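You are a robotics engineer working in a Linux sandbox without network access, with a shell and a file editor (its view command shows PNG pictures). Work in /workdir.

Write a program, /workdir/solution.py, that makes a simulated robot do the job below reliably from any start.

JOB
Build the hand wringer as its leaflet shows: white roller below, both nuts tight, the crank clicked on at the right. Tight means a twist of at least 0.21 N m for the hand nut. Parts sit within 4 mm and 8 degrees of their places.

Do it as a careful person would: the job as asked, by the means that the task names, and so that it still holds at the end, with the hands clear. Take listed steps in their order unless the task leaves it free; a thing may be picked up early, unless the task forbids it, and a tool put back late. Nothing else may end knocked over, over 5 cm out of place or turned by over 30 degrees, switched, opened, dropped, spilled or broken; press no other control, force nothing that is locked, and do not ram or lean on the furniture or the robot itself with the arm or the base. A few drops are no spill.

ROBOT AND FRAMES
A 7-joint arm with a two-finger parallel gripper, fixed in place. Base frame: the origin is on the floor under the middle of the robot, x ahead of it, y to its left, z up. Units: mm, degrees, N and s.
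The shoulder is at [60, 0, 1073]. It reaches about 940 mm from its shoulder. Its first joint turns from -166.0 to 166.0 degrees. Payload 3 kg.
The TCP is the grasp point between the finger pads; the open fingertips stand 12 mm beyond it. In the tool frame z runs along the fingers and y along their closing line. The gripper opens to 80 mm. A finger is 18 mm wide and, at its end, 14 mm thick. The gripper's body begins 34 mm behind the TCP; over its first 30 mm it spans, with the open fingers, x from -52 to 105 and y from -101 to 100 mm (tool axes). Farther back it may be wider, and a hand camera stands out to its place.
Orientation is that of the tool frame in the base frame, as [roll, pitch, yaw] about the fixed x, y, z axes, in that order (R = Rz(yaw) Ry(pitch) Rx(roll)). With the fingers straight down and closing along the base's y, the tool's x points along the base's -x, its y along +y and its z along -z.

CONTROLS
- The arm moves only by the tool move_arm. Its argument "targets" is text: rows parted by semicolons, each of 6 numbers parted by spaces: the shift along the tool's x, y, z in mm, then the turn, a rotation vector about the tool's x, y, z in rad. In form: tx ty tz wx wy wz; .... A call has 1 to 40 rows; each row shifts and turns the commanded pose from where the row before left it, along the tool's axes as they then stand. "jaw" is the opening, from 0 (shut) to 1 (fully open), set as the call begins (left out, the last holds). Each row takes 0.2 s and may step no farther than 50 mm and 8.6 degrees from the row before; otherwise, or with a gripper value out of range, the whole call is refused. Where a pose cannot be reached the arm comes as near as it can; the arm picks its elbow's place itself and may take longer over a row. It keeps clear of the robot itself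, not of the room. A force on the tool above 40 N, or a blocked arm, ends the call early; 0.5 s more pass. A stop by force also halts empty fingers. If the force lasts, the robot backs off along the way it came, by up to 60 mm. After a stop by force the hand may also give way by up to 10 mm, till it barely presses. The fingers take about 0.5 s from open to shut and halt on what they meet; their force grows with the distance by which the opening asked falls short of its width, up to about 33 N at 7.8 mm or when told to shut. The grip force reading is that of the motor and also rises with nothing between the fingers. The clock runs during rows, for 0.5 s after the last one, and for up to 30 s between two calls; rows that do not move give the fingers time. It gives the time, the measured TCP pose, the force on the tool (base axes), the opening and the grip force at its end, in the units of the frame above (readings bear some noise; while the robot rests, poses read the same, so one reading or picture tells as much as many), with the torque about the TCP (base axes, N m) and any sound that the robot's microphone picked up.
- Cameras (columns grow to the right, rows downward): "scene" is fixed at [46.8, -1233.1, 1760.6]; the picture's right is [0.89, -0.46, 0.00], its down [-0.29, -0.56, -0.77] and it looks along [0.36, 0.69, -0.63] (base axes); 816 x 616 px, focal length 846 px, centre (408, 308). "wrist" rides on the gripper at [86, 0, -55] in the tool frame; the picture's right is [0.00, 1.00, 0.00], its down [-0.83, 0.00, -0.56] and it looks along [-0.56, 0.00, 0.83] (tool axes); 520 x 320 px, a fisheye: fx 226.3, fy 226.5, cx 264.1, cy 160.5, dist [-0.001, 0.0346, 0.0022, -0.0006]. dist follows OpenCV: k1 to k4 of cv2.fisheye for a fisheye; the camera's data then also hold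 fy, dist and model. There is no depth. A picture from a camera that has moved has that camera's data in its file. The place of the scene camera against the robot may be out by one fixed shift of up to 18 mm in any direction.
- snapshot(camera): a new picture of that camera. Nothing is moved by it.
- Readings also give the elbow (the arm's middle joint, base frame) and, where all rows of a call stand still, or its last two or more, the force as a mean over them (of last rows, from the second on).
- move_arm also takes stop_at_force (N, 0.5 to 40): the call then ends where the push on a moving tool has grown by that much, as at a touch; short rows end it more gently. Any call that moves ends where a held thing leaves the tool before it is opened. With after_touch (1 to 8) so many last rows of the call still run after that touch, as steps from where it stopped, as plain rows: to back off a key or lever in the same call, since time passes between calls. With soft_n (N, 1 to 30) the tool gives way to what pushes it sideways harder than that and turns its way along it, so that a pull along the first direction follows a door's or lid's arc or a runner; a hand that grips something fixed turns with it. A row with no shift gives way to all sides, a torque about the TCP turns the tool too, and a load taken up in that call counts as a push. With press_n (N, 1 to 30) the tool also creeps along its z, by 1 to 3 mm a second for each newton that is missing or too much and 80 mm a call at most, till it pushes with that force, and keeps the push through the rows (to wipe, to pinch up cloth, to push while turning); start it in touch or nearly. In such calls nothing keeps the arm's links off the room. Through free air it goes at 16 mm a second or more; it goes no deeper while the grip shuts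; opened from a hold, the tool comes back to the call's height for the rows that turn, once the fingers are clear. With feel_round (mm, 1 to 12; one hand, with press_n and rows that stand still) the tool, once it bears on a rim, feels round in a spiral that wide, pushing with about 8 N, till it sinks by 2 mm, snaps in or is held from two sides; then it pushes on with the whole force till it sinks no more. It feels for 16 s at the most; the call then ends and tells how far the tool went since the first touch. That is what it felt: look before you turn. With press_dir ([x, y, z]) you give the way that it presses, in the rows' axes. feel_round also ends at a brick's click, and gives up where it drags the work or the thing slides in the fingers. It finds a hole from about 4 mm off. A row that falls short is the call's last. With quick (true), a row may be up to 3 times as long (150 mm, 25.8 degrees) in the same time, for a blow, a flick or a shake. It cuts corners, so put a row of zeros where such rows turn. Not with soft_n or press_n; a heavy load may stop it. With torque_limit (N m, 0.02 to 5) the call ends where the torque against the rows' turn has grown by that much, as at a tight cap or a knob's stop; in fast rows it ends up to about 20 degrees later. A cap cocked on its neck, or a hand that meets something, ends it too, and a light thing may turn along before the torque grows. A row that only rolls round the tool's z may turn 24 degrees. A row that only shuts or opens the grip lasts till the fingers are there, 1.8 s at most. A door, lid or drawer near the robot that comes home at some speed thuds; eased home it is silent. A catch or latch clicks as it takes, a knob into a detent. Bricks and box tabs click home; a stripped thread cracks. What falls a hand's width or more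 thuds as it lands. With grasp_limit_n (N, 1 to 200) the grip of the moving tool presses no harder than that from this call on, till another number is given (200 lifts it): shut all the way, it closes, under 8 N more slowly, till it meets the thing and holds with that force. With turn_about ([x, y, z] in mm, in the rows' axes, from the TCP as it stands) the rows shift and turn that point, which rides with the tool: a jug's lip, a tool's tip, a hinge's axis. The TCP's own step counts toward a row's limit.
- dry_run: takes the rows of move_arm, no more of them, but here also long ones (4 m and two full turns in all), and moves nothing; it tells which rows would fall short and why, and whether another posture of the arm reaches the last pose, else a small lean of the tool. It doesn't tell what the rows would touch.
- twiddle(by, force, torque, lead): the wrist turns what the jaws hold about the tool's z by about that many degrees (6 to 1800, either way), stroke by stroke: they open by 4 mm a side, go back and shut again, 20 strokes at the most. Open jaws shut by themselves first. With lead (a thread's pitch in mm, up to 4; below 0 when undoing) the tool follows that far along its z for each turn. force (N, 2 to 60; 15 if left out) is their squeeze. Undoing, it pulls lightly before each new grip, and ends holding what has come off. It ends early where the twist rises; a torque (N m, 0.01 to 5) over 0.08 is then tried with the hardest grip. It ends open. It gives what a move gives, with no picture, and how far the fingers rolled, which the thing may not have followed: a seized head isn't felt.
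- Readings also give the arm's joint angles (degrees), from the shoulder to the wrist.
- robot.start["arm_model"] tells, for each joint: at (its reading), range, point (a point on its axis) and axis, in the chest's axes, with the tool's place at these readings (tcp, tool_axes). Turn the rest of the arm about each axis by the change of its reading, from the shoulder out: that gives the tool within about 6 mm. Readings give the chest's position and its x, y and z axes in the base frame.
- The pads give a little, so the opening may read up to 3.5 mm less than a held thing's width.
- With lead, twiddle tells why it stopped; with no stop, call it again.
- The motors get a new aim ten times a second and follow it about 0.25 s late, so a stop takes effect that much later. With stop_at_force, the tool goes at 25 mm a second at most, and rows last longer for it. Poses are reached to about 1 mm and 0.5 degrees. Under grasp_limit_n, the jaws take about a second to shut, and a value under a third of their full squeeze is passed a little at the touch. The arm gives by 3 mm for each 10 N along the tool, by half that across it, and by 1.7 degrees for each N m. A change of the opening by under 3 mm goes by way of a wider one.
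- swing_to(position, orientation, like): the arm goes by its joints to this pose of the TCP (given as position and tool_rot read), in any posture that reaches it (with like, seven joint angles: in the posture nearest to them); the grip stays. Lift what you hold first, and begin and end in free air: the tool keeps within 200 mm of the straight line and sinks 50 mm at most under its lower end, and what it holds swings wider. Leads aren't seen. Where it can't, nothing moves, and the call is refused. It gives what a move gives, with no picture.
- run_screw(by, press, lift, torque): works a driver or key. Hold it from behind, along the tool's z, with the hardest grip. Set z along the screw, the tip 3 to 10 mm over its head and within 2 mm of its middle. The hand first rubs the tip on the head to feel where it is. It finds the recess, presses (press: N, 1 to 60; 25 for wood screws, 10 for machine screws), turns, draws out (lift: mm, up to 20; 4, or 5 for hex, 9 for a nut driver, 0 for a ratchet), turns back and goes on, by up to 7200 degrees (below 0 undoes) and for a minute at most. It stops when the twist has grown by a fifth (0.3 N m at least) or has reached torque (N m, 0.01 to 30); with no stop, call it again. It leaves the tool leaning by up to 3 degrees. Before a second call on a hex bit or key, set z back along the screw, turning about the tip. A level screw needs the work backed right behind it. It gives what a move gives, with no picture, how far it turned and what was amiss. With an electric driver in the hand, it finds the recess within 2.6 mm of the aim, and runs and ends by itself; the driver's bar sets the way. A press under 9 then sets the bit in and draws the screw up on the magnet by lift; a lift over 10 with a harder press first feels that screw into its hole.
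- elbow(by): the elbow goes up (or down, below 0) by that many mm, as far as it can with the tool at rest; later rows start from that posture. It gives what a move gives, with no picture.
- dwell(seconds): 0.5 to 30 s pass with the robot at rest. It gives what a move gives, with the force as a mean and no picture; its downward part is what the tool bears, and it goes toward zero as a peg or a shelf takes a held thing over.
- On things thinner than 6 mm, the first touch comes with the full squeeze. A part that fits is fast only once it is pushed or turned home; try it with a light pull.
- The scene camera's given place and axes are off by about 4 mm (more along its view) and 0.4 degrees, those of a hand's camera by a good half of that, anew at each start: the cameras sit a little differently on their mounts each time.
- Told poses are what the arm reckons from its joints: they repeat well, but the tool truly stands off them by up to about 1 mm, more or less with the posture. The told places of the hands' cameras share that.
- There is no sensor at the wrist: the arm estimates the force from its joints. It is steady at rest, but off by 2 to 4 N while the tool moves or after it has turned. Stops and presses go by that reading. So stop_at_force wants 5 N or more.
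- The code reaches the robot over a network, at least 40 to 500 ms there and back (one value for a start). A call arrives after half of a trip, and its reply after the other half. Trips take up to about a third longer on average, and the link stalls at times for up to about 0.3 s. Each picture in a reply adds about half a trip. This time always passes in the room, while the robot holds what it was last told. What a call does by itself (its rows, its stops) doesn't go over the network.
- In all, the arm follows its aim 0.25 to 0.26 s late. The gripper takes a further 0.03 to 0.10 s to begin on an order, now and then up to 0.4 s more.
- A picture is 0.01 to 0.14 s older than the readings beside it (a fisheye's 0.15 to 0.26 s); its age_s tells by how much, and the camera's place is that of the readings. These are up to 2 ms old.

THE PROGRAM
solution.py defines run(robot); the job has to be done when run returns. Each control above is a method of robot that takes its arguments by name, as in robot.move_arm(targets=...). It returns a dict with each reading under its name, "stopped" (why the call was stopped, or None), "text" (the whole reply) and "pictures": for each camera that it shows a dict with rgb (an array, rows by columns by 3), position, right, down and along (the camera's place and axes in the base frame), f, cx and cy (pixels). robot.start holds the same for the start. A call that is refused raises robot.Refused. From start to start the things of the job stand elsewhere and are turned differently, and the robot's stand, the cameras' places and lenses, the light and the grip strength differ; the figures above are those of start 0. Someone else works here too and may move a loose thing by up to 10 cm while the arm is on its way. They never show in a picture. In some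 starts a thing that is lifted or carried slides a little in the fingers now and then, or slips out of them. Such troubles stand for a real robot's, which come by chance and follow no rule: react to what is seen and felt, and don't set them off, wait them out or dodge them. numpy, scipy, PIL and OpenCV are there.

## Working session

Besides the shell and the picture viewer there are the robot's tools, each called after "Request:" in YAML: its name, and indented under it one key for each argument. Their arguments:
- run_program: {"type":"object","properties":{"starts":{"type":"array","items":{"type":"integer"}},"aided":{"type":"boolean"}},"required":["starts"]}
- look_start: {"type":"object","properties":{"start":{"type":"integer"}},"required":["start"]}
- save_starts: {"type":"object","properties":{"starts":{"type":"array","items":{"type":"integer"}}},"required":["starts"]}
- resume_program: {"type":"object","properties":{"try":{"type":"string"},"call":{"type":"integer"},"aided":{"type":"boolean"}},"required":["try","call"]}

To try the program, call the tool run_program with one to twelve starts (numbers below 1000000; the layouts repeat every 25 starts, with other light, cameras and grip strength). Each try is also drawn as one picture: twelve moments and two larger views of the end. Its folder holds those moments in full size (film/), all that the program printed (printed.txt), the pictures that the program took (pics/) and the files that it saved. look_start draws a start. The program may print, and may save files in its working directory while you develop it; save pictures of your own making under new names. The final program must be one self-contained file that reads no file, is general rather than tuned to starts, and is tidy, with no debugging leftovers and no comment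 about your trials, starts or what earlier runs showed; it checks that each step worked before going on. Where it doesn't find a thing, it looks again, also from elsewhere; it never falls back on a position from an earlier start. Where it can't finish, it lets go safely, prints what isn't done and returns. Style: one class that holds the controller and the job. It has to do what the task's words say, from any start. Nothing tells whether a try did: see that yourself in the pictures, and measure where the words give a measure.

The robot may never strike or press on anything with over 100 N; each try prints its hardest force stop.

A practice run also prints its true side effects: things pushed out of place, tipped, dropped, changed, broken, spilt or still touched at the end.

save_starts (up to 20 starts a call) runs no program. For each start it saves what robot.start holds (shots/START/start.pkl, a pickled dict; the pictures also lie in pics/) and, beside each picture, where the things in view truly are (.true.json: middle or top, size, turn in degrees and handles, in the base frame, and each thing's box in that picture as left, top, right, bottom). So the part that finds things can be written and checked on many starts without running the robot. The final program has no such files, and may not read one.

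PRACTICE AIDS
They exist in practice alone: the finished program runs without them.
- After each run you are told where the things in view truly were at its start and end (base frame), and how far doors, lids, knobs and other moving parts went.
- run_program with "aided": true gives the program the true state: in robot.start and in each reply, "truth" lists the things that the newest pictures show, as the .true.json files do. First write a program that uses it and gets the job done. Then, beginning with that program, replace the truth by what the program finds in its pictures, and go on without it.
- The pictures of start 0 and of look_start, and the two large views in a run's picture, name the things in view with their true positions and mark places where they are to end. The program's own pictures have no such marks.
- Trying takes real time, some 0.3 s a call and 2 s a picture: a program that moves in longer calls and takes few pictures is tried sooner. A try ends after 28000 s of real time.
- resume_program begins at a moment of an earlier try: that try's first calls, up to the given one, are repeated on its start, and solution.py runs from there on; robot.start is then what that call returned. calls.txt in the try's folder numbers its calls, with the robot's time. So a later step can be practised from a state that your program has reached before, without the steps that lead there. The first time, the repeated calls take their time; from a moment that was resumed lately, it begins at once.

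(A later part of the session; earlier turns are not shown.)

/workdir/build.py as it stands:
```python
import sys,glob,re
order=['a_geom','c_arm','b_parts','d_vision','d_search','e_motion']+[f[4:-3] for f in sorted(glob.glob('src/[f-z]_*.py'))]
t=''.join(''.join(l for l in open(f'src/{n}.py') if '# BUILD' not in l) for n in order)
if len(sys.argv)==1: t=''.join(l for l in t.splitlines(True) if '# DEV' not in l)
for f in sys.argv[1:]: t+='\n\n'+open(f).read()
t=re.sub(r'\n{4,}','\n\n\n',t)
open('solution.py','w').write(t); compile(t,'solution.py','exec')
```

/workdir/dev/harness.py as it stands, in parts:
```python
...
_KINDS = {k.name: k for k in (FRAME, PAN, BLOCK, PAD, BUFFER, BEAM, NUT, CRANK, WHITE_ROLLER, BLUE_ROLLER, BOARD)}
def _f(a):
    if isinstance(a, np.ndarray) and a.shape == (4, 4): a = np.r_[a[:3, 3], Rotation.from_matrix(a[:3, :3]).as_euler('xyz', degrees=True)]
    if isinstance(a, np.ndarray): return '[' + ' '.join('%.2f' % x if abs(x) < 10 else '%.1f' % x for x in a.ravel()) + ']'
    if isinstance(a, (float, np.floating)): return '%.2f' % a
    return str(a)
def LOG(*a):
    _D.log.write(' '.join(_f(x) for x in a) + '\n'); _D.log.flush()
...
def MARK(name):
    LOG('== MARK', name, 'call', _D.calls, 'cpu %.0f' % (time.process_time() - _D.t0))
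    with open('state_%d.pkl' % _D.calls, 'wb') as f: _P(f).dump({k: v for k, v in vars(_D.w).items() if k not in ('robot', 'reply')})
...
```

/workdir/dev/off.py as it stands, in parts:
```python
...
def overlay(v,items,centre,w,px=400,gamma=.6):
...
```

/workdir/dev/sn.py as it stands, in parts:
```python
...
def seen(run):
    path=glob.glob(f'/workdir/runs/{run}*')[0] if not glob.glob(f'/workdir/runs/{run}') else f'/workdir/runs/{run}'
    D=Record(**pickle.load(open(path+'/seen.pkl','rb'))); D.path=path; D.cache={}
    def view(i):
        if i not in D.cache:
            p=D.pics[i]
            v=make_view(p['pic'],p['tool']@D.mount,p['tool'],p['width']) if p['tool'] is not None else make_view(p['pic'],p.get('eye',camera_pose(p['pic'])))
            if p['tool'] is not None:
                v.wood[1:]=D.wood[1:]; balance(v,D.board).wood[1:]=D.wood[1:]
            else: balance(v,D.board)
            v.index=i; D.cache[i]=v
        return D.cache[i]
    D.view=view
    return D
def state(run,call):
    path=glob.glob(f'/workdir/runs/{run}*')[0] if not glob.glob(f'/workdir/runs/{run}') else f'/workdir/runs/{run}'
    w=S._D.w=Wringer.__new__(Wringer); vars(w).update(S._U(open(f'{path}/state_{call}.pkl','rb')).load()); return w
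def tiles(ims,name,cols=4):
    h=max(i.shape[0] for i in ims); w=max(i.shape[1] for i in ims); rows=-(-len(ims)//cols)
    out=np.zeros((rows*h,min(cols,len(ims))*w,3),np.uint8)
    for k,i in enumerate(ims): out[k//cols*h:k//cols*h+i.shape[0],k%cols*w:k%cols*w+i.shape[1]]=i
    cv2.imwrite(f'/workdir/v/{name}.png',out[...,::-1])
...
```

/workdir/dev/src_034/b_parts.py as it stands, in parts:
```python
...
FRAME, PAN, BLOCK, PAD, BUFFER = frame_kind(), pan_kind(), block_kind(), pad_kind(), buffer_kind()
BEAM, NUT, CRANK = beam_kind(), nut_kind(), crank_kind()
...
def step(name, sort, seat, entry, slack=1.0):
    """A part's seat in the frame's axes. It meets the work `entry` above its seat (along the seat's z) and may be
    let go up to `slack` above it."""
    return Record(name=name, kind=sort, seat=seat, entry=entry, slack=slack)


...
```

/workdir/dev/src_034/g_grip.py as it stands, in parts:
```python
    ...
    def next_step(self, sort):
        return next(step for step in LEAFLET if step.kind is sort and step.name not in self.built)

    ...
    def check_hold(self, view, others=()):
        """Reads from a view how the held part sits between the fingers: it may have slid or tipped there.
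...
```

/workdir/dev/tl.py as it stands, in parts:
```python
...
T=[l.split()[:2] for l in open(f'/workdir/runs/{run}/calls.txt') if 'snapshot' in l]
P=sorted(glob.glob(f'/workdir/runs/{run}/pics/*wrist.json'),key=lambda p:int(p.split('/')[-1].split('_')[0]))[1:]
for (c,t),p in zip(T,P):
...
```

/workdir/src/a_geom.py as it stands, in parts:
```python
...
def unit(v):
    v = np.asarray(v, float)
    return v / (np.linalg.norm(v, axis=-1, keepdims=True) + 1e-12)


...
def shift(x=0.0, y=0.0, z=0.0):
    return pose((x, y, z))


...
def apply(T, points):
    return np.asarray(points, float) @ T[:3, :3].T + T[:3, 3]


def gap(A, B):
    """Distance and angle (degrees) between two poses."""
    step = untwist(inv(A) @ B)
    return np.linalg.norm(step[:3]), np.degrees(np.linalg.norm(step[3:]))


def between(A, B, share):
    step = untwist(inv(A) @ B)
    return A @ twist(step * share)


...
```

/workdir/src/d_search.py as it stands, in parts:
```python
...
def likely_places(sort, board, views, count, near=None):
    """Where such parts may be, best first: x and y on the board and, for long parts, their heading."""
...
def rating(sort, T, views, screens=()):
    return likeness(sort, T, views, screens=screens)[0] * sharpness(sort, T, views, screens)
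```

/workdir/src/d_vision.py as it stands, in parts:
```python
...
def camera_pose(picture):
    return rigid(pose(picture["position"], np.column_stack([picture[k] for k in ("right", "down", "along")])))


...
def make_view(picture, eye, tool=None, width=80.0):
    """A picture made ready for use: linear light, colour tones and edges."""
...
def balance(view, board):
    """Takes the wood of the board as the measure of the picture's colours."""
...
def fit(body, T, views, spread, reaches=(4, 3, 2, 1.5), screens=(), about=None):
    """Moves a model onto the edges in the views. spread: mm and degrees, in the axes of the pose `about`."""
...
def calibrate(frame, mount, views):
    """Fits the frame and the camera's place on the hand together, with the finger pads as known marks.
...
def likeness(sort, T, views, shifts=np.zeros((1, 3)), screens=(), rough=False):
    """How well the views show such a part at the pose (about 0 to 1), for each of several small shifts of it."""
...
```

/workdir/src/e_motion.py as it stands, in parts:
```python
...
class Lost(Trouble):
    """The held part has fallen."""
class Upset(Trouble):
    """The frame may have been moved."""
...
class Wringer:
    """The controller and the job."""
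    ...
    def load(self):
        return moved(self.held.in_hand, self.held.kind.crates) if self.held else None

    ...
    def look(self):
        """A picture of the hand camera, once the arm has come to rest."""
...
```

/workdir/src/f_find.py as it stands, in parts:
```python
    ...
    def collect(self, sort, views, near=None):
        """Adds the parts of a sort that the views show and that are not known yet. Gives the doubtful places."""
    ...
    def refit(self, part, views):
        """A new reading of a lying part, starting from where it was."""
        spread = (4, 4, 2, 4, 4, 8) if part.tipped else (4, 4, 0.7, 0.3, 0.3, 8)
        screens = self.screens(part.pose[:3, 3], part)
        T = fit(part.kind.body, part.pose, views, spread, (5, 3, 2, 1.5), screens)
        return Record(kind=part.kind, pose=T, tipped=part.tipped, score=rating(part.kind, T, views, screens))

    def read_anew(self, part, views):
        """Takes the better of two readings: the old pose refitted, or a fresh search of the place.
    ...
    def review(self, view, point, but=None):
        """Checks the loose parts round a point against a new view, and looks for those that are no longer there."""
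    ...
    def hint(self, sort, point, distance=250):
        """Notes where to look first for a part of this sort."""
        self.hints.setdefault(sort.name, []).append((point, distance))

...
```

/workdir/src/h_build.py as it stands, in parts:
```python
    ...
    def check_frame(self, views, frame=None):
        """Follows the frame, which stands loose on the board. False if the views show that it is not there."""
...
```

View /workdir/v/a.png

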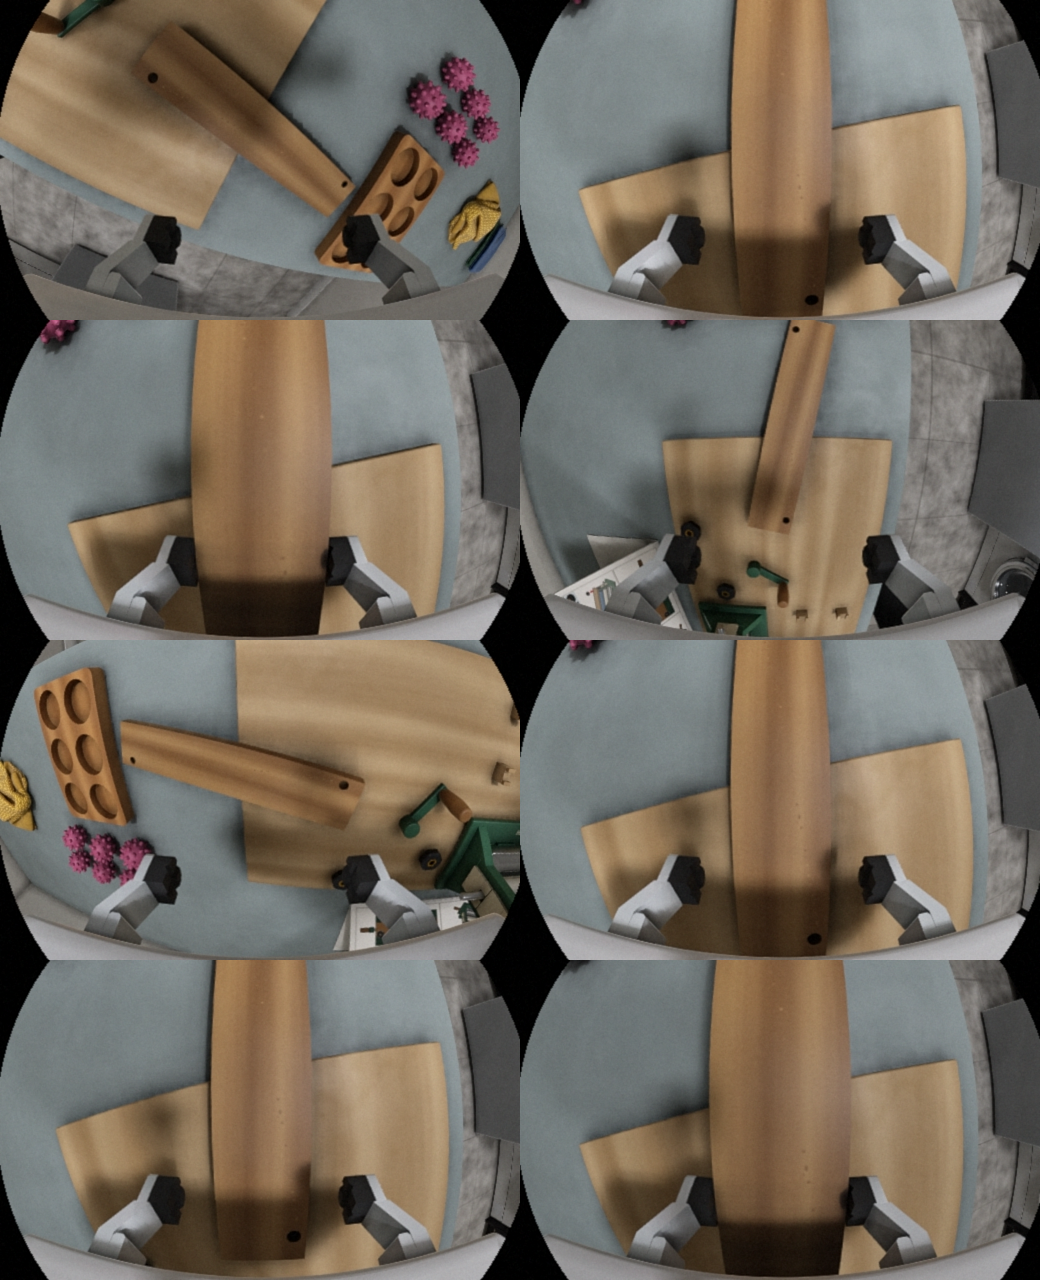

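```bash
cd /workdir && python build.py dev/harness.py && cat > dev/rp.py <<'E'
from sn import *
import json
def replay(run, like):
    """Views of a run without logs; `like` is a logged run of the same layout."""
    path=f'/workdir/runs/{run}'
    w=state(like,sorted(int(p.split('_')[-1][:-4]) for p in glob.glob(f'/workdir/runs/{like}/state_*'))[0])
    P=sorted(int(p.split('/')[-1].split('_')[0]) for p in glob.glob(path+'/pics/*wrist.json'))
    def pic(n):
        j=json.load(open(f'{path}/pics/{n:03d}_wrist.json')); j['rgb']=cv2.imread(f'{path}/pics/{n:03d}_wrist.png')[...,::-1].copy(); return j
    def raw(n,mount,width=80):
        j=pic(n); tool=camera_pose(j)@inv(w.told_mount); v=make_view(j,tool@mount,tool,width); v.index=n; return v
    vs=[raw(n,w.told_mount) for n in P[1:6]]
    m,frame,w.mount=calibrate(w.frame,w.told_mount,vs); print('cal',m)
    w.board=frame@inv(w.frame)@w.board; w.frame=frame
    v=raw(P[1],w.mount); w.wood=balance(v,w.board).wood
    def view(n,width=80):
        v=raw(n,w.mount,width); v.wood[1:]=w.wood[1:]; balance(v,w.board).wood[1:]=w.wood[1:]; return v
    return w,view
E
cat > dev/q.py <<'E'
from rp import *
w,view=replay('034_start305','033_start205')
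w.loose=[]
v=view(465); w.collect(BEAM,[v],(apply(w.frame,(410,-90,0)),40))
p=w.loose[0]; ims=[overlay(v,[(BEAM.body,p.pose)],apply(p.pose,BEAM.middle),400,400)]
vs=[view(468)]; w.review(vs[0],apply(p.pose,BEAM.middle)); print(S._f(inv(w.frame)@p.pose))
for n in (472,476):
    vs.append(view(n,76)); w.read_anew(p,vs)
    ims+=[overlay(v,[(BEAM.body,p.pose)],apply(p.pose,BEAM.middle),400,400) for v in (vs[0],vs[-1])]
tiles(ims,'sn',3)
E
cd dev; export OMP_NUM_THREADS=1 OPENBLAS_NUM_THREADS=1; python q.py
```

```text
cal 0.7835481797481076
collect top beam 1 []Traceback (most recent call last):
  File "/workdir/dev/q.py", line 5, in <module>
    p=w.loose[0]; ims=[overlay(v,[(BEAM.body,p.pose)],apply(p.pose,BEAM.middle),400,400)]
      ~~~~~~~^^^
IndexError: list index out of range
```

```bash
cd /workdir/dev; export OMP_NUM_THREADS=1 OPENBLAS_NUM_THREADS=1; cat > q.py <<'E'
from rp import *
w,view=replay('034_start305','033_start205')
w.loose=[]
for n,d in ((450,237),(465,300),(468,237)):
    v=view(n); print(n, apply(inv(w.frame),apply(v.eye,d*unit([0,-.1,1]))))
for n in (455,460,472,476,480): print(n,S._f(inv(w.frame)@view(n).tool))
v=view(465); print(likely_places(BEAM,w.board,[v],6))
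w.collect(BEAM,[v],(apply(v.eye,300*unit([0,-.1,1])),45))
p=w.loose[0]; ims=[overlay(v,[(BEAM.body,p.pose)],apply(p.pose,BEAM.middle),400,400)]
vs=[view(468)]; w.review(vs[0],apply(p.pose,BEAM.middle)); print(S._f(inv(w.frame)@p.pose))
for n in (472,476):
    vs.append(view(n,76)); w.read_anew(p,vs)
    ims+=[overlay(v,[(BEAM.body,p.pose)],apply(p.pose,BEAM.middle),400,400) for v in (vs[0],vs[-1])]
tiles(ims,'sn',3)
E
python q.py
```

```text
cal 0.7835481797481076
450 [ 454.27 -108.57    5.03]
465 [412.71 -96.87   0.92]
468 [411.95 -95.32   6.82]
455 [398.6 -94.4 57.6 179.1 -25.8 -11.6]
460 [413.2 -98.4 61.2 -179.4 -25.5 -12.4]
472 [390.6 -91.1 55.4 -179.9 -30.0 -12.7]
476 [380.0 -87.4 58.4 178.2 -25.8 -11.3]
480 [394.1 -91.5 62.1 178.2 -25.9 -11.3]
[(array([452.5, -20. ]), np.float64(168.0)), (array([295., -55.]), np.float64(177.0)), (array([297.5,  67.5]), np.float64(174.0)), (array([297.5,  45. ]), np.float64(3.0)), (array([352.5,  27.5]), np.float64(156.0)), (array([295., -95.]), np.float64(0.0))]
collect top beam 1 [0.57]
 #0 found top beam [457.2 -105.6 -1.44 -0.07 -4.39 167.9] score 0.57 pics [465]
[457.2 -105.6 -1.44 -0.07 -4.39 167.9]
 #1 kept top beam [456.4 -105.3 -1.70 1.30 -4.04 167.9] score 0.60 pics [468, 472]
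   last view 0.53 truth off None
 #2 kept top beam [456.4 -105.4 -1.66 1.40 -4.09 167.9] score 0.59 pics [468, 472, 476]
   last view 0.51 truth off None
```

```bash
cd /workdir && python - <<'E'
import sys
sys.path.insert(0,'/workdir/dev'); from sub import sub
sub('d_search',"np.eye(3)[beyond.argmax()] * np.sign(place[beyond.argmax()])","np.eye(3)[beyond.argmax()] * np.copysign(1, place[beyond.argmax()])",
'''        if score > best.score:
            best = Record(kind=sort, pose=T, score=score, tipped=tipped)
    return best
''','''        if score > best.score:
            best = Record(kind=sort, pose=T, score=score, tipped=tipped)
    return by_its_ends(best, views, screens)


def by_its_ends(part, views, screens=()):
    """A long part's sides fit anywhere along its length. Gives the reading at which its ends fit too."""
    if not part.kind.long or part.score < 0.1:
        return part
    ways = np.arange(-135, 136, 3)
    way = ways[np.argmax([likeness(part.kind, part.pose @ shift(way), views, screens=screens)[0] for way in ways])]
    T = fit(part.kind.body, part.pose @ shift(way), views, (3, 3, 2, 1, 1, 2), (3, 2, 1.5), screens)
    score = rating(part.kind, T, views, screens)
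    return Record(kind=part.kind, pose=T, score=score, tipped=True) if abs(way) > 3 and score > 1.03 * part.score else part
''')
sub('f_find','''        return Record(kind=part.kind, pose=T, tipped=part.tipped, score=rating(part.kind, T, views, screens))
''','''        reading = Record(kind=part.kind, pose=T, tipped=part.tipped, score=rating(part.kind, T, views, screens))
        return by_its_ends(reading, views, screens)
''')
E
python build.py dev/harness.py; cd dev; export OMP_NUM_THREADS=1 OPENBLAS_NUM_THREADS=1; cat > q.py <<'E'
from sn import *
import matplotlib
E
python q.py 2>&1 | tail -1; cat > q.py <<'E'
from sn import *
# profile of likeness along the axis for the long parts' final readings
ways=np.array([-135,-90,-60,-45,-30,-15,-6,-3,-1.5,0,1.5,3,6,15,30,45,60,90,135])
print(ways)
for run in sorted(glob.glob('/workdir/runs/033_*'))[:4]:
    D=seen(run.split('/')[-1])
    for what,kind,T,idx in D.seen:
        k=S._KINDS[kind]
        if what=='kept' and k.long:
          for ii in (idx,idx[:1],idx[-1:]):
            vs=[D.view(i) for i in ii]; t=time.time()
            p=np.array([likeness(k,T@shift(a),vs)[0] for a in ways]); print(run[-3:],kind[:5],len(ii),'%.2f'%p[9],(100*p/p[9]).round().astype(int),'%.0fms'%((time.time()-t)/19*1000))
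E
python q.py
```

```text
ModuleNotFoundError: No module named 'matplotlib'
[-135.   -90.   -60.   -45.   -30.   -15.    -6.    -3.    -1.5    0.     1.5    3.     6.    15.    30.    45.    60.    90.   135. ]
205 drain 2 0.60 [ 24  43  58  65  75  86  92  96  99 100  97  97  92  87  85  80  73  64  40] 4ms
205 drain 1 0.63 [ 20  41  59  66  76  83  91  95 101 100  95  93  88  81  75  71  61  48  25] 1ms
205 drain 1 0.56 [ 30  45  58  64  75  89  94  97  98 100 100 101  96  93  94  89  86  82  63] 1ms
205 white 2 0.60 [ 33  53  65  70  75  81  86  88  96 100  99  93  90  83  68  60  53  40  27] 3ms
205 white 1 0.62 [ 19  38  48  54  62  73  81  84  94 100  94  84  81  75  68  60  54  38  20] 1ms
205 white 1 0.55 [ 50  71  84  87  90  90  92  93  97 100 104 104 100  93  69  61  52  43  35] 1ms
205 blue  2 0.75 [ 27  42  52  57  64  77  90  96  98 100  99  97  93  85  80  78  74  61  42] 5ms
205 blue  1 0.68 [ 26  48  61  65  73  80  88  95  99 100  98  93  87  80  72  70  63  42  22] 2ms
205 blue  1 0.79 [ 29  37  45  51  59  76  92  97  98 100  99 100  98  89  87  85  83  77  59] 2ms
205 top b 2 0.62 [ 63  73  81  83  83  91  89  92  95 100  95  90  90  88  85  83  78  67  59] 2ms
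205 top b 1 0.60 [ 60  71  80  83  84  90  84  89  95 100  93  84  81  78  73  70  66  59  53] 1ms
205 top b 1 0.62 [ 64  75  81  83  83  93  93  96  95 100  97  97  99  99  99  98  92  77  65] 1ms
205 top b 2 0.39 [ 46  57  67  73  71  74  74  86  96 100  96  85  78  82  77  76  64  60  60] 2ms
205 top b 1 0.43 [ 37  50  68  77  73  74  74  80  93 100  94  83  79  84  82  81  78  76  68] 1ms
205 top b 1 0.34 [ 56  65  64  66  69  74  74  92  99 100  99  89  76  80  73  73  53  47  52] 2ms
206 drain 2 0.56 [ 43  66  75  78  81  82  91 102 102 100 101  95  89  82  73  67  60  45  25] 7ms
206 drain 1 0.53 [ 78  96  92  91  89  84  98 108 104 100 100 101  90  85  74  66  57  36  22] 3ms
206 drain 1 0.57 [ 20  43  61  68  73  80  85  97 101 100 102  90  89  79  72  67  63  51  26] 3ms
206 drain 2 0.56 [ 34  56  67  71  78  80  95  97 101 100  97  96  92  88  80  76  72  65  45] 7ms
206 drain 1 0.52 [ 24  45  59  63  69  78  89  93  95 100  98 100  86  81  68  62  57  47  28] 3ms
206 drain 1 0.57 [ 52  69  76  78  84  81 100 100 104 100  96  93  97  95  90  88  86  82  64] 3ms
206 white 2 0.72 [ 24  41  51  58  67  79  86  92  98 100  97  93  91  86  81  77  73  61  41] 6ms
206 white 1 0.68 [ 23  44  54  59  68  78  84  88  96 100  95  86  83  77  69  61  55  38  20] 3ms
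206 white 1 0.74 [ 26  38  48  56  66  80  88  95  99 100  99 100  98  94  92  91  88  82  61] 3ms
206 blue  2 0.71 [ 29  47  57  62  72  83  95  99 100 100 100  98  95  88  83  79  73  61  39] 6ms
206 blue  1 0.59 [ 26  51  66  72  78  85  93 100 101 100  98  95  93  86  77  71  63  42  20] 2ms
206 blue  1 0.79 [ 32  43  51  55  67  80  96  98 100 100 101 100  96  89  86  84  81  74  55] 2ms
206 top b 2 0.48 [ 57  70  76  78  80  81  83  90  97 100  96  90  85  83  77  73  64  59  46] 5ms
206 top b 1 0.47 [ 54  69  75  78  80  81  80  85  95 100  94  84  81  80  76  74  70  61  41] 2ms
206 top b 1 0.47 [ 61  70  77  79  80  82  86  96  99 100  99  97  89  85  77  72  58  57  52] 2ms
207 drain 2 0.50 [ 42  61  74  80  86  89  95 100  99 100  92  87  85  77  69  63  59  52  30] 6ms
207 drain 1 0.55 [ 26  51  68  74  79  86  92 102  98 100  93  88  88  79  70  63  57  46  24] 3ms
207 drain 1 0.45 [ 60  71  80  85  94  92  97  97 100 100  93  86  84  75  68  61  61  58  39] 3ms
207 white 2 0.62 [ 44  63  72  76  83  87  91  93  97 100  99  95  93  87  69  61  54  44  34] 6ms
207 white 1 0.63 [ 25  45  55  61  72  81  87  90  96 100  97  88  85  81  76  71  64  57  40] 3ms
207 white 1 0.58 [ 62  80  89  92  94  94  95  96  97 100 102 103 101  94  65  55  46  34  28] 3ms
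207 blue  2 0.74 [ 27  42  52  57  65  80  93  98 100 100 100  99  95  87  82  78  73  59  40] 6ms
207 blue  1 0.67 [ 27  49  63  69  74  83  92  99 100 100  98  96  90  82  73  68  60  39  19] 2ms
207 blue  1 0.77 [ 28  37  44  50  58  77  94  97  99 100 101 101 100  92  89  87  85  78  61] 3ms
207 top b 2 0.49 [ 46  63  68  72  75  83  85  89  96 100  95  90  87  87  85  82  76  71  58] 4ms
207 top b 1 0.50 [ 39  59  63  66  69  75  76  82  93 100  91  81  76  77  73  71  68  60  43] 2ms
207 top b 1 0.46 [ 55  69  74  79  82  94  97  98  99 100  99 100 100 100 100  94  85  83  75] 1ms
209 drain 2 0.61 [ 29  49  63  70  79  81  92  97 101 100  99  99  94  90  85  84  78  67  46] 5ms
209 drain 1 0.62 [ 17  38  55  66  79  85  91  98 102 100  97  96  91  84  77  76  67  51  26] 2ms
209 drain 1 0.58 [ 49  64  71  73  79  78  94  97 100 100 101 102  97  94  93  90  88  83  71] 2ms
209 white 2 0.76 [ 25  40  52  59  70  79  86  92  97 100  98  94  92  88  82  77  71  58  40] 3ms
209 white 1 0.73 [ 24  42  58  63  71  80  84  87  94 100  96  87  85  79  73  66  55  38  23] 1ms
209 white 1 0.77 [ 26  38  48  56  68  79  87  98  99 100 100 100 100  98  91  88  85  78  58] 1ms
209 blue  2 0.76 [ 28  48  59  66  73  81  92  95  98 100  99  98  95  92  85  78  72  58  38] 6ms
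209 blue  1 0.67 [ 25  48  62  67  73  81  88  91  97 100 100  97  90  82  74  68  62  39  20] 3ms
209 blue  1 0.82 [ 32  47  56  64  73  81  96  99 100 100  99 100 100 100  93  86  80  73  53] 3ms
209 top b 2 0.50 [ 56  68  74  75  79  79  81  90  97 100  94  87  81  80  77  75  64  57  44] 5ms
209 top b 1 0.47 [ 53  62  69  71  80  77  77  84  97 100  91  80  77  77  73  70  66  55  35] 2ms
209 top b 1 0.52 [ 60  75  80  79  79  81  85  96  97 100  98  95  84  82  82  79  63  60  56] 2ms
```

```bash
cd /workdir && python - <<'E'
import sys
sys.path.insert(0,'/workdir/dev'); from sub import sub
sub('f_find','''        reading = Record(kind=part.kind, pose=T, tipped=part.tipped, score=rating(part.kind, T, views, screens))
        return by_its_ends(reading, views, screens)
''','''        return Record(kind=part.kind, pose=T, tipped=part.tipped, score=rating(part.kind, T, views, screens))
''','''        kept = self.refit(part, views)
''','''        kept = by_its_ends(self.refit(part, views), views, screens)
''')
sub('h_build','''            if deep_enough():
                if step.kind is PAN:
''','''            if deep_enough() and not (step.kind.long and self.has_tipped(self.look())):
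                if step.kind is PAN:
''','''            before = self.held.in_hand
''','','''            self.check_hold(view)
            if not self.check_frame([view]):
                raise Upset("the frame is not where it was")
            if gap(before, self.held.in_hand)[1] < 5:
''','''            tipped = self.has_tipped(view)
            if not self.check_frame([view]):
                raise Upset("the frame is not where it was")
            if not tipped:
''','''    def line_up(self, step):
''','''    def has_tipped(self, view):
        """Reads the hold anew, and tells whether the part has turned in the fingers."""
        before = self.held.in_hand
        self.check_hold(view)
        return gap(before, self.held.in_hand)[1] > 5

    def line_up(self, step):
''')
E
cat > dev/drop.py <<'E'
import random
_X = Record(held=None, when=None, done=set(), rng=None)
_plain_move = Wringer.move
def _move(self, *targets, speed=150.0, **k):
    """Practice only: opens the fingers at a random moment of a carry, once a part."""
    if _X.rng is None: _X.rng = random.Random(int(abs(self.mount).sum() * 1e6) + int(time.time()))
    if self.held is not _X.held:
        _X.held = self.held; _X.when = _X.rng.uniform(1.0, 8.0)
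    name = self.held and self.next_step(self.held.kind).name
    if name and name not in _X.done and targets and 'press_n' not in k and not getattr(self, 'resumed', False):
        here = self.aim
        for i, target in enumerate(targets):
            d, a = gap(here, target); t = 0.2 * (int(max(d / (0.2 * speed), a / 7.5)) + 1)
            if _X.when < t:
                _X.done.add(name)
                _plain_move(self, *targets[:i], between(here, target, max(_X.when, 0) / t), speed=speed, **k)
                LOG('DROP', name, inv(self.frame) @ self.tool @ self.held.in_hand)
                _plain_move(self, rest=1, opening=self.held.width + 8)
                sort, self.held = self.held.kind, None
                self.hint(sort, self.tool[:3, 3]); MARK('dropped')
                raise Lost('TEST ' + name)
            _X.when -= t; here = target
    return _plain_move(self, *targets, speed=speed, **k)
Wringer.move = _move
E
python build.py dev/harness.py dev/drop.py
```

```text
(no output)
```

```bash
cd /workdir && python - <<'E'
import sys
sys.path.insert(0,'/workdir/dev'); from sub import sub
sub('e_motion','''            sort, self.held = self.held.kind, None
            self.hint(sort, self.tool[:3, 3])
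            raise Lost(f"the {sort.name} slipped out of the fingers")
''','''            held, self.held = self.held, None
            self.hint(held.kind, apply(self.tool @ held.in_hand, held.kind.spot))
            raise Lost(f"the {held.kind.name} slipped out of the fingers")
''')
E
python build.py dev/harness.py dev/drop.py
```

```text
(no output)
```

Request:
run_program:
  starts: [402,404,410,415,418,420,423,405]
  aided: true

```text
start 402: the program ran to its end; ended at 1121 s after 648 calls; force stops 0; side effects: wr drive was dropped, not set down; wr idler was dropped, not set down; wr beam was dropped, not set down; wr pan was dropped, not set down; picture: runs/035_start402/film.png
truly, at the start (base frame, mm): drain pan middle [368.0, 581.0, 752.0], turned -48.0 degrees; bearing block middle [306.0, 416.0, 762.0], turned -47.0 degrees; bearing block middle [518.0, 453.0, 762.0], turned 138.0 degrees; bearing block middle [264.0, 508.0, 762.0], turned 70.0 degrees; bearing block middle [399.0, 431.0, 762.0], turned -28.0 degrees; pressure pad middle [112.0, 405.0, 748.0], turned -161.0 degrees; buffer middle [257.0, 441.0, 752.0], turned -45.0 degrees; pressure pad middle [214.0, 395.0, 755.0], turned -133.0 degrees; buffer middle [197.0, 349.0, 752.0], turned -48.0 degrees; drive roller middle [528.0, 185.0, 765.0], turned 45.0 degrees; top roller middle [466.0, 141.0, 765.0], turned 45.0 degrees; top beam middle [848.0, -87.0, 749.0], turned -133.0 degrees; hand nut middle [827.0, 136.0, 750.0], turned 138.0 degrees; hand nut middle [844.0, 73.0, 750.0], turned -131.0 degrees; crank middle [728.0, -26.0, 771.0], turned -170.0 degrees; wringer frame middle [611.0, 286.0, 835.0], turned -45.0 degrees
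truly, at the end (base frame, mm): drain pan middle [612.0, 286.0, 766.0], turned -45.0 degrees; bearing block middle [700.0, 198.0, 807.0], turned -45.0 degrees; bearing block middle [522.0, 374.0, 807.0], turned 135.0 degrees; bearing block middle [523.0, 374.0, 848.0], turned -45.0 degrees; bearing block middle [699.0, 197.0, 848.0], turned -45.0 degrees; pressure pad middle [699.0, 197.0, 881.0], turned 135.0 degrees; buffer middle [523.0, 375.0, 890.0], turned -1.0 degrees; pressure pad middle [523.0, 375.0, 881.0], turned 135.0 degrees; buffer middle [699.0, 197.0, 890.0], turned 110.0 degrees; drive roller middle [620.0, 277.0, 820.0], turned 45.0 degrees; top roller middle [611.0, 285.0, 861.0], turned 45.0 degrees; top beam middle [611.0, 286.0, 908.0], turned 135.0 degrees; hand nut middle [617.0, 464.0, 741.0], turned -154.0 degrees; hand nut middle [844.0, 73.0, 750.0], turned -131.0 degrees; crank middle [728.0, -26.0, 771.0], turned -170.0 degrees; wringer leaflet middle [793.0, 424.0, 863.0], turned -50.0 degrees
Trying again: TEST right lower block.
Trying again: TEST left upper block.
Trying again: TEST right upper block.
Trying again: TEST left pressure pad.
Trying again: TEST left buffer.
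Trying again: TEST right buffer.
Trying again: the buffer slipped out of the fingers.
Trying again: TEST top beam.
Trying again: TEST left hand nut.
Trying again: the hand nut cannot be got at where it lies.
Trying again: the hand nut cannot be got at where it lies.
Trying again: the hand nut cannot be got at where it lies.
Trying again: the hand nut cannot be got at where it lies.
Stopped: the hand nut cannot be got at where it lies. Not done: left hand nut, right hand nut, crank.

start 404: the program ran to its end; ended at 433 s after 199 calls; force stops 0; side effects: none; picture: runs/035_start404/film.png
truly, at the start (base frame, mm): drain pan middle [490.0, 624.0, 750.0], turned 31.0 degrees; bearing block middle [135.0, 542.0, 742.0], turned 177.0 degrees; bearing block middle [209.0, 409.0, 762.0], turned 99.0 degrees; bearing block middle [344.0, 460.0, 762.0], turned -68.0 degrees; bearing block middle [361.0, 369.0, 762.0], turned -176.0 degrees; pressure pad middle [285.0, 566.0, 755.0], turned 31.0 degrees; buffer middle [285.0, 344.0, 752.0], turned 19.0 degrees; pressure pad middle [183.0, 612.0, 743.0], turned -128.0 degrees; buffer middle [303.0, 491.0, 752.0], turned 38.0 degrees; drive roller middle [528.0, 255.0, 765.0], turned 45.0 degrees; top roller middle [466.0, 211.0, 765.0], turned 45.0 degrees; top beam middle [823.0, 24.0, 749.0], turned 45.0 degrees; hand nut middle [765.0, 150.0, 750.0], turned -76.0 degrees; hand nut middle [839.0, 129.0, 750.0], turned 41.0 degrees; crank middle [714.0, 9.0, 771.0], turned -122.0 degrees
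truly, at the end (base frame, mm): drain pan middle [610.0, 356.0, 766.0], turned -45.0 degrees; bearing block middle [135.0, 542.0, 742.0], turned 177.0 degrees; bearing block middle [209.0, 409.0, 762.0], turned 99.0 degrees; bearing block middle [772.0, 338.0, 742.0], turned 147.0 degrees; bearing block middle [523.0, 445.0, 807.0], turned 135.0 degrees; pressure pad middle [285.0, 566.0, 755.0], turned 31.0 degrees; buffer middle [285.0, 344.0, 752.0], turned 19.0 degrees; pressure pad middle [183.0, 612.0, 743.0], turned -128.0 degrees; drive roller middle [528.0, 255.0, 765.0], turned 45.0 degrees; top roller middle [466.0, 211.0, 765.0], turned 45.0 degrees; top beam middle [823.0, 24.0, 749.0], turned 45.0 degrees; hand nut middle [765.0, 150.0, 750.0], turned -76.0 degrees; hand nut middle [839.0, 129.0, 750.0], turned 41.0 degrees; crank middle [714.0, 9.0, 771.0], turned -122.0 degrees; wringer leaflet middle [800.0, 490.0, 863.0], turned -43.0 degrees; wringer frame middle [611.0, 356.0, 835.0], turned -45.0 degrees
Trying again: TEST left lower block.
Trying again: TEST right lower block.
Trying again: the bearing block cannot be got at where it lies.
Trying again: the bearing block cannot be got at where it lies.
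Trying again: the bearing block cannot be got at where it lies.
Trying again: the bearing block cannot be got at where it lies.
Stopped: the bearing block cannot be got at where it lies. Not done: right lower block, white roller, left upper block, right upper block, blue roller, left pressure pad, right pressure pad, left buffer, right buffer, top beam, left hand nut, right hand nut, crank.

start 410: the program ran to its end; ended at 651 s after 374 calls; force stops 0; side effects: none; picture: runs/035_start410/film.png
truly, at the start (base frame, mm): drain pan middle [310.0, 551.0, 752.0], turned -45.0 degrees; bearing block middle [57.0, 518.0, 750.0], turned 132.0 degrees; bearing block middle [202.0, 276.0, 762.0], turned -107.0 degrees; bearing block middle [160.0, 525.0, 762.0], turned 144.0 degrees; bearing block middle [377.0, 622.0, 750.0], turned -64.0 degrees; pressure pad middle [127.0, 603.0, 743.0], turned 17.0 degrees; buffer middle [320.0, 644.0, 740.0], turned -45.0 degrees; pressure pad middle [291.0, 423.0, 755.0], turned -3.0 degrees; buffer middle [93.0, 447.0, 752.0], turned -26.0 degrees; drive roller middle [422.0, 220.0, 765.0], turned 45.0 degrees; top roller middle [360.0, 176.0, 765.0], turned 45.0 degrees; top beam middle [600.0, -64.0, 749.0], turned 125.0 degrees; hand nut middle [667.0, 158.0, 750.0], turned -161.0 degrees; hand nut middle [710.0, 76.0, 750.0], turned 62.0 degrees; crank middle [653.0, 30.0, 771.0], turned -64.0 degrees; wringer board middle [445.0, 261.0, 747.0], turned -45.0 degrees
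truly, at the end (base frame, mm): drain pan middle [505.0, 322.0, 766.0], turned -45.0 degrees; bearing block middle [611.0, 376.0, 742.0], turned 42.0 degrees; bearing block middle [416.0, 410.0, 807.0], turned 135.0 degrees; bearing block middle [416.0, 410.0, 848.0], turned 136.0 degrees; bearing block middle [593.0, 232.0, 807.0], turned -45.0 degrees; pressure pad middle [127.0, 603.0, 743.0], turned 17.0 degrees; buffer middle [320.0, 644.0, 740.0], turned -45.0 degrees; pressure pad middle [291.0, 423.0, 755.0], turned -3.0 degrees; buffer middle [93.0, 447.0, 752.0], turned -26.0 degrees; drive roller middle [515.0, 311.0, 820.0], turned 45.0 degrees; top roller middle [360.0, 176.0, 765.0], turned 45.0 degrees; top beam middle [600.0, -64.0, 749.0], turned 125.0 degrees; hand nut middle [667.0, 158.0, 750.0], turned -161.0 degrees; hand nut middle [710.0, 76.0, 750.0], turned 62.0 degrees; crank middle [653.0, 30.0, 771.0], turned -64.0 degrees; wringer leaflet middle [646.0, 519.0, 863.0], turned -51.0 degrees
Trying again: TEST drain pan.
Trying again: TEST left lower block.
Trying again: TEST right lower block.
Trying again: TEST left upper block.
Trying again: TEST right upper block.
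Trying again: the bearing block cannot be got at where it lies.
Trying again: the bearing block cannot be got at where it lies.
Trying again: the bearing block cannot be got at where it lies.
Trying again: the bearing block cannot be got at where it lies.
Stopped: the bearing block cannot be got at where it lies. Not done: right upper block, blue roller, left pressure pad, right pressure pad, left buffer, right buffer, top beam, left hand nut, right hand nut, crank.

start 415: the program ran to its end; ended at 408 s after 202 calls; force stops 0; side effects: none; picture: runs/035_start415/film.png
truly, at the start (base frame, mm): drain pan middle [452.0, 480.0, 752.0], turned -45.0 degrees; bearing block middle [221.0, 482.0, 750.0], turned 60.0 degrees; bearing block middle [305.0, 569.0, 742.0], turned 66.0 degrees; bearing block middle [349.0, 205.0, 762.0], turned -93.0 degrees; bearing block middle [549.0, 515.0, 750.0], turned -130.0 degrees; pressure pad middle [382.0, 420.0, 755.0], turned -147.0 degrees; buffer middle [416.0, 282.0, 752.0], turned -27.0 degrees; pressure pad middle [162.0, 427.0, 742.0], turned -23.0 degrees; buffer middle [329.0, 515.0, 752.0], turned 152.0 degrees; drive roller middle [564.0, 149.0, 765.0], turned 45.0 degrees; top roller middle [501.0, 105.0, 765.0], turned 45.0 degrees; top beam middle [808.0, -150.0, 749.0], turned -41.0 degrees; hand nut middle [851.0, 130.0, 750.0], turned -29.0 degrees; hand nut middle [857.0, 3.0, 750.0], turned -38.0 degrees; crank middle [800.0, 41.0, 771.0], turned -95.0 degrees
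truly, at the end (base frame, mm): drain pan middle [684.0, 365.0, 740.0], turned -45.0 degrees; bearing block middle [221.0, 482.0, 750.0], turned 60.0 degrees; bearing block middle [305.0, 569.0, 742.0], turned 66.0 degrees; bearing block middle [349.0, 205.0, 762.0], turned -93.0 degrees; bearing block middle [549.0, 515.0, 750.0], turned -130.0 degrees; pressure pad middle [382.0, 420.0, 755.0], turned -147.0 degrees; buffer middle [416.0, 282.0, 752.0], turned -27.0 degrees; pressure pad middle [162.0, 427.0, 742.0], turned -23.0 degrees; buffer middle [329.0, 515.0, 752.0], turned 152.0 degrees; drive roller middle [564.0, 149.0, 765.0], turned 45.0 degrees; top roller middle [501.0, 105.0, 765.0], turned 45.0 degrees; top beam middle [808.0, -150.0, 749.0], turned -41.0 degrees; hand nut middle [851.0, 130.0, 750.0], turned -29.0 degrees; hand nut middle [857.0, 3.0, 750.0], turned -38.0 degrees; crank middle [800.0, 41.0, 771.0], turned -95.0 degrees; wringer leaflet middle [830.0, 423.0, 863.0], turned -39.0 degrees
Trying again: TEST drain pan.
Trying again: the drain pan cannot be got at where it lies.
Trying again: the drain pan cannot be got at where it lies.
Trying again: the drain pan cannot be got at where it lies.
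Trying again: the drain pan cannot be got at where it lies.
Stopped: the drain pan cannot be got at where it lies. Not done: drain pan, left lower block, right lower block, white roller, left upper block, right upper block, blue roller, left pressure pad, right pressure pad, left buffer, right buffer, top beam, left hand nut, right hand nut, crank.

start 418: the program ran to its end; ended at 948 s after 502 calls; force stops 2, the hardest at 44 N; side effects: none; picture: runs/035_start418/film.png
truly, at the start (base frame, mm): drain pan middle [305.0, 743.0, 752.0], turned 128.0 degrees; bearing block middle [143.0, 604.0, 762.0], turned 47.0 degrees; bearing block middle [194.0, 538.0, 762.0], turned -45.0 degrees; bearing block middle [123.0, 665.0, 762.0], turned 142.0 degrees; bearing block middle [180.0, 466.0, 762.0], turned -170.0 degrees; pressure pad middle [138.0, 741.0, 748.0], turned -36.0 degrees; buffer middle [135.0, 497.0, 752.0], turned 46.0 degrees; pressure pad middle [75.0, 557.0, 755.0], turned 180.0 degrees; buffer middle [209.0, 733.0, 752.0], turned 61.0 degrees; drive roller middle [422.0, 361.0, 765.0], turned 45.0 degrees; top roller middle [360.0, 317.0, 765.0], turned 45.0 degrees; top beam middle [818.0, 98.0, 737.0], turned 48.0 degrees; hand nut middle [684.0, 367.0, 750.0], turned 112.0 degrees; hand nut middle [789.0, 228.0, 750.0], turned 10.0 degrees; crank middle [718.0, 157.0, 771.0], turned 42.0 degrees; wringer board middle [445.0, 402.0, 747.0], turned -45.0 degrees
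truly, at the end (base frame, mm): drain pan middle [505.0, 462.0, 766.0], turned 135.0 degrees; bearing block middle [416.0, 551.0, 848.0], turned -45.0 degrees; bearing block middle [417.0, 552.0, 807.0], turned -45.0 degrees; bearing block middle [594.0, 374.0, 848.0], turned 135.0 degrees; bearing block middle [594.0, 375.0, 807.0], turned -45.0 degrees; pressure pad middle [139.0, 741.0, 748.0], turned -36.0 degrees; buffer middle [135.0, 497.0, 752.0], turned 46.0 degrees; pressure pad middle [75.0, 557.0, 755.0], turned -180.0 degrees; drive roller middle [513.0, 455.0, 820.0], turned 45.0 degrees; top roller middle [447.0, 352.0, 796.0], turned -57.0 degrees; top beam middle [818.0, 98.0, 737.0], turned 48.0 degrees; hand nut middle [684.0, 367.0, 750.0], turned 112.0 degrees; hand nut middle [789.0, 228.0, 750.0], turned 10.0 degrees; crank middle [718.0, 157.0, 771.0], turned 42.0 degrees; wringer board middle [445.0, 402.0, 747.0], turned -45.0 degrees; wringer frame middle [505.0, 463.0, 835.0], turned -45.0 degrees
Trying again: TEST right lower block.
Trying again: TEST white roller.
Trying again: TEST left upper block.
Trying again: TEST blue roller.
Trying again: the arm met something (stopped in row 3: the force on the tool passed its limit at 40 N (the readings are from after the stop); the commanded pose is now the measured one).
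Trying again: the fingers met something on their way to the blue roller.
Trying again: the fingers met something on their way to the blue roller.
Trying again: the arm met something (stopped in row 3: the force on the tool passed its limit at 44 N (the readings are from after the stop); the commanded pose is now the measured one).
Stopped: the fingers met something on their way to the blue roller. Not done: blue roller, left pressure pad, right pressure pad, left buffer, right buffer, top beam, left hand nut, right hand nut, crank.

start 420: the program ran to its end; ended at 906 s after 493 calls; force stops 0; side effects: none; picture: runs/035_start420/film.png
truly, at the start (base frame, mm): drain pan middle [750.0, 178.0, 752.0], turned -133.0 degrees; bearing block middle [453.0, 137.0, 762.0], turned -165.0 degrees; bearing block middle [520.0, 24.0, 762.0], turned -17.0 degrees; bearing block middle [591.0, 52.0, 762.0], turned 0.0 degrees; bearing block middle [564.0, 292.0, 750.0], turned 75.0 degrees; pressure pad middle [542.0, 129.0, 755.0], turned -86.0 degrees; buffer middle [499.0, 283.0, 740.0], turned 0.0 degrees; pressure pad middle [446.0, 77.0, 755.0], turned 62.0 degrees; buffer middle [562.0, 218.0, 752.0], turned 88.0 degrees; drive roller middle [554.0, -193.0, 765.0], turned 0.0 degrees; top roller middle [479.0, -180.0, 765.0], turned 0.0 degrees; top beam middle [580.0, -645.0, 747.0], turned -124.0 degrees; hand nut middle [733.0, -369.0, 750.0], turned 166.0 degrees; hand nut middle [739.0, -475.0, 750.0], turned 99.0 degrees; crank middle [571.0, -472.0, 771.0], turned -22.0 degrees; wringer board middle [599.0, -180.0, 747.0], turned -90.0 degrees
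truly, at the end (base frame, mm): drain pan middle [684.0, -180.0, 766.0], turned -89.0 degrees; bearing block middle [683.0, -55.0, 848.0], turned -90.0 degrees; bearing block middle [684.0, -305.0, 807.0], turned -90.0 degrees; bearing block middle [684.0, -55.0, 807.0], turned 90.0 degrees; bearing block middle [684.0, -305.0, 848.0], turned -90.0 degrees; pressure pad middle [542.0, 129.0, 755.0], turned -86.0 degrees; buffer middle [499.0, 283.0, 740.0], turned 0.0 degrees; pressure pad middle [446.0, 77.0, 755.0], turned 62.0 degrees; buffer middle [562.0, 218.0, 752.0], turned 88.0 degrees; drive roller middle [684.0, -194.0, 820.0], turned 0.0 degrees; top roller middle [566.0, -142.0, 796.0], turned 46.0 degrees; top beam middle [580.0, -646.0, 747.0], turned -124.0 degrees; hand nut middle [733.0, -369.0, 750.0], turned 166.0 degrees; crank middle [571.0, -472.0, 771.0], turned -22.0 degrees; wringer board middle [599.0, -180.0, 747.0], turned -90.0 degrees; wringer frame middle [684.0, -180.0, 835.0], turned -90.0 degrees
Trying again: TEST drain pan.
Trying again: the bearing block slipped out of the fingers.
Trying again: TEST left upper block.
Trying again: TEST right upper block.
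Trying again: TEST blue roller.
Trying again: the fingers met something on their way to the blue roller.
Trying again: the fingers met something on their way to the blue roller.
Trying again: the fingers met something on their way to the blue roller.
Trying again: the fingers met something on their way to the blue roller.
Stopped: the fingers met something on their way to the blue roller. Not done: blue roller, left pressure pad, right pressure pad, left buffer, right buffer, top beam, left hand nut, right hand nut, crank.

start 423: the program ran to its end; ended at 1436 s after 618 calls; force stops 1, the hardest at 40 N; side effects: none; picture: runs/035_start423/film.png
truly, at the start (base frame, mm): drain pan middle [310.0, 692.0, 752.0], turned -45.0 degrees; bearing block middle [151.0, 696.0, 762.0], turned -155.0 degrees; bearing block middle [36.0, 678.0, 750.0], turned -84.0 degrees; bearing block middle [144.0, 766.0, 750.0], turned 39.0 degrees; bearing block middle [245.0, 549.0, 762.0], turned -26.0 degrees; pressure pad middle [369.0, 761.0, 743.0], turned -81.0 degrees; buffer middle [301.0, 538.0, 752.0], turned -65.0 degrees; pressure pad middle [272.0, 623.0, 755.0], turned -167.0 degrees; buffer middle [179.0, 613.0, 752.0], turned -6.0 degrees; drive roller middle [422.0, 361.0, 765.0], turned 45.0 degrees; top roller middle [360.0, 317.0, 765.0], turned 45.0 degrees; top beam middle [711.0, 64.0, 749.0], turned -118.0 degrees; hand nut middle [656.0, 341.0, 750.0], turned -123.0 degrees; hand nut middle [765.0, 291.0, 750.0], turned -47.0 degrees; crank middle [641.0, 213.0, 771.0], turned 24.0 degrees; wringer board middle [445.0, 402.0, 747.0], turned -45.0 degrees
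truly, at the end (base frame, mm): drain pan middle [505.0, 463.0, 766.0], turned -45.0 degrees; bearing block middle [594.0, 374.0, 807.0], turned -45.0 degrees; bearing block middle [593.0, 374.0, 848.0], turned 135.0 degrees; bearing block middle [416.0, 551.0, 848.0], turned -45.0 degrees; bearing block middle [416.0, 551.0, 807.0], turned 135.0 degrees; pressure pad middle [369.0, 761.0, 743.0], turned -81.0 degrees; buffer middle [301.0, 538.0, 752.0], turned -65.0 degrees; pressure pad middle [272.0, 623.0, 755.0], turned -167.0 degrees; buffer middle [179.0, 613.0, 752.0], turned -5.0 degrees; drive roller middle [514.0, 454.0, 820.0], turned 45.0 degrees; top roller middle [457.0, 344.0, 798.0], turned -56.0 degrees; top beam middle [711.0, 64.0, 749.0], turned -118.0 degrees; hand nut middle [656.0, 341.0, 750.0], turned -123.0 degrees; crank middle [641.0, 214.0, 771.0], turned 24.0 degrees; wringer board middle [445.0, 402.0, 747.0], turned -45.0 degrees; wringer frame middle [505.0, 463.0, 835.0], turned -45.0 degrees
Trying again: TEST left lower block.
Trying again: TEST right lower block.
Trying again: TEST left upper block.
Trying again: TEST right upper block.
Trying again: TEST blue roller.
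Trying again: the fingers met something on their way to the blue roller.
Trying again: the arm met something (stopped in row 3: the force on the tool passed its limit at 40 N (the readings are from after the stop); the commanded pose is now the measured one).
Trying again: the fingers met something on their way to the blue roller.
Trying again: the fingers met something on their way to the blue roller.
Stopped: the fingers met something on their way to the blue roller. Not done: blue roller, left pressure pad, right pressure pad, left buffer, right buffer, top beam, left hand nut, right hand nut, crank.

start 405: the program ran to its end; ended at 1231 s after 456 calls; force stops 0; side effects: none; picture: runs/035_start405/film.png
truly, at the start (base frame, mm): drain pan middle [30.0, 609.0, 752.0], turned 0.0 degrees; bearing block middle [-40.0, 366.0, 762.0], turned 86.0 degrees; bearing block middle [-16.0, 547.0, 762.0], turned 27.0 degrees; bearing block middle [37.0, 539.0, 762.0], turned -9.0 degrees; bearing block middle [15.0, 343.0, 762.0], turned 129.0 degrees; pressure pad middle [138.0, 462.0, 755.0], turned 56.0 degrees; buffer middle [15.0, 705.0, 740.0], turned -38.0 degrees; pressure pad middle [-121.0, 365.0, 751.0], turned -46.0 degrees; buffer middle [75.0, 679.0, 740.0], turned 57.0 degrees; drive roller middle [343.0, 454.0, 765.0], turned 90.0 degrees; top roller middle [330.0, 379.0, 765.0], turned 90.0 degrees; top beam middle [786.0, 476.0, 748.0], turned 168.0 degrees; hand nut middle [514.0, 587.0, 750.0], turned -24.0 degrees; hand nut middle [633.0, 629.0, 750.0], turned 21.0 degrees; crank middle [553.0, 512.0, 771.0], turned -124.0 degrees
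truly, at the end (base frame, mm): drain pan middle [272.0, 562.0, 798.0], turned -94.0 degrees; bearing block middle [-40.0, 366.0, 762.0], turned 86.0 degrees; bearing block middle [-16.0, 547.0, 762.0], turned 27.0 degrees; bearing block middle [37.0, 539.0, 762.0], turned -9.0 degrees; bearing block middle [15.0, 343.0, 762.0], turned 129.0 degrees; pressure pad middle [138.0, 462.0, 755.0], turned 56.0 degrees; buffer middle [15.0, 705.0, 740.0], turned -38.0 degrees; pressure pad middle [-121.0, 365.0, 751.0], turned -46.0 degrees; buffer middle [75.0, 679.0, 740.0], turned 57.0 degrees; drive roller middle [343.0, 455.0, 765.0], turned 90.0 degrees; top roller middle [330.0, 379.0, 765.0], turned 90.0 degrees; top beam middle [786.0, 476.0, 748.0], turned 168.0 degrees; hand nut middle [514.0, 587.0, 750.0], turned -24.0 degrees; hand nut middle [633.0, 629.0, 750.0], turned 21.0 degrees; crank middle [553.0, 512.0, 771.0], turned -124.0 degrees; wringer frame middle [330.0, 584.0, 835.0], turned 0.0 degrees
Trying again: TEST drain pan.
Trying again: no drain pan is to be found.
Trying again: no drain pan is to be found.
Trying again: no drain pan is to be found.
Trying again: no drain pan is to be found.
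Stopped: no drain pan is to be found. Not done: drain pan, left lower block, right lower block, white roller, left upper block, right upper block, blue roller, left pressure pad, right pressure pad, left buffer, right buffer, top beam, left hand nut, right hand nut, crank.
```

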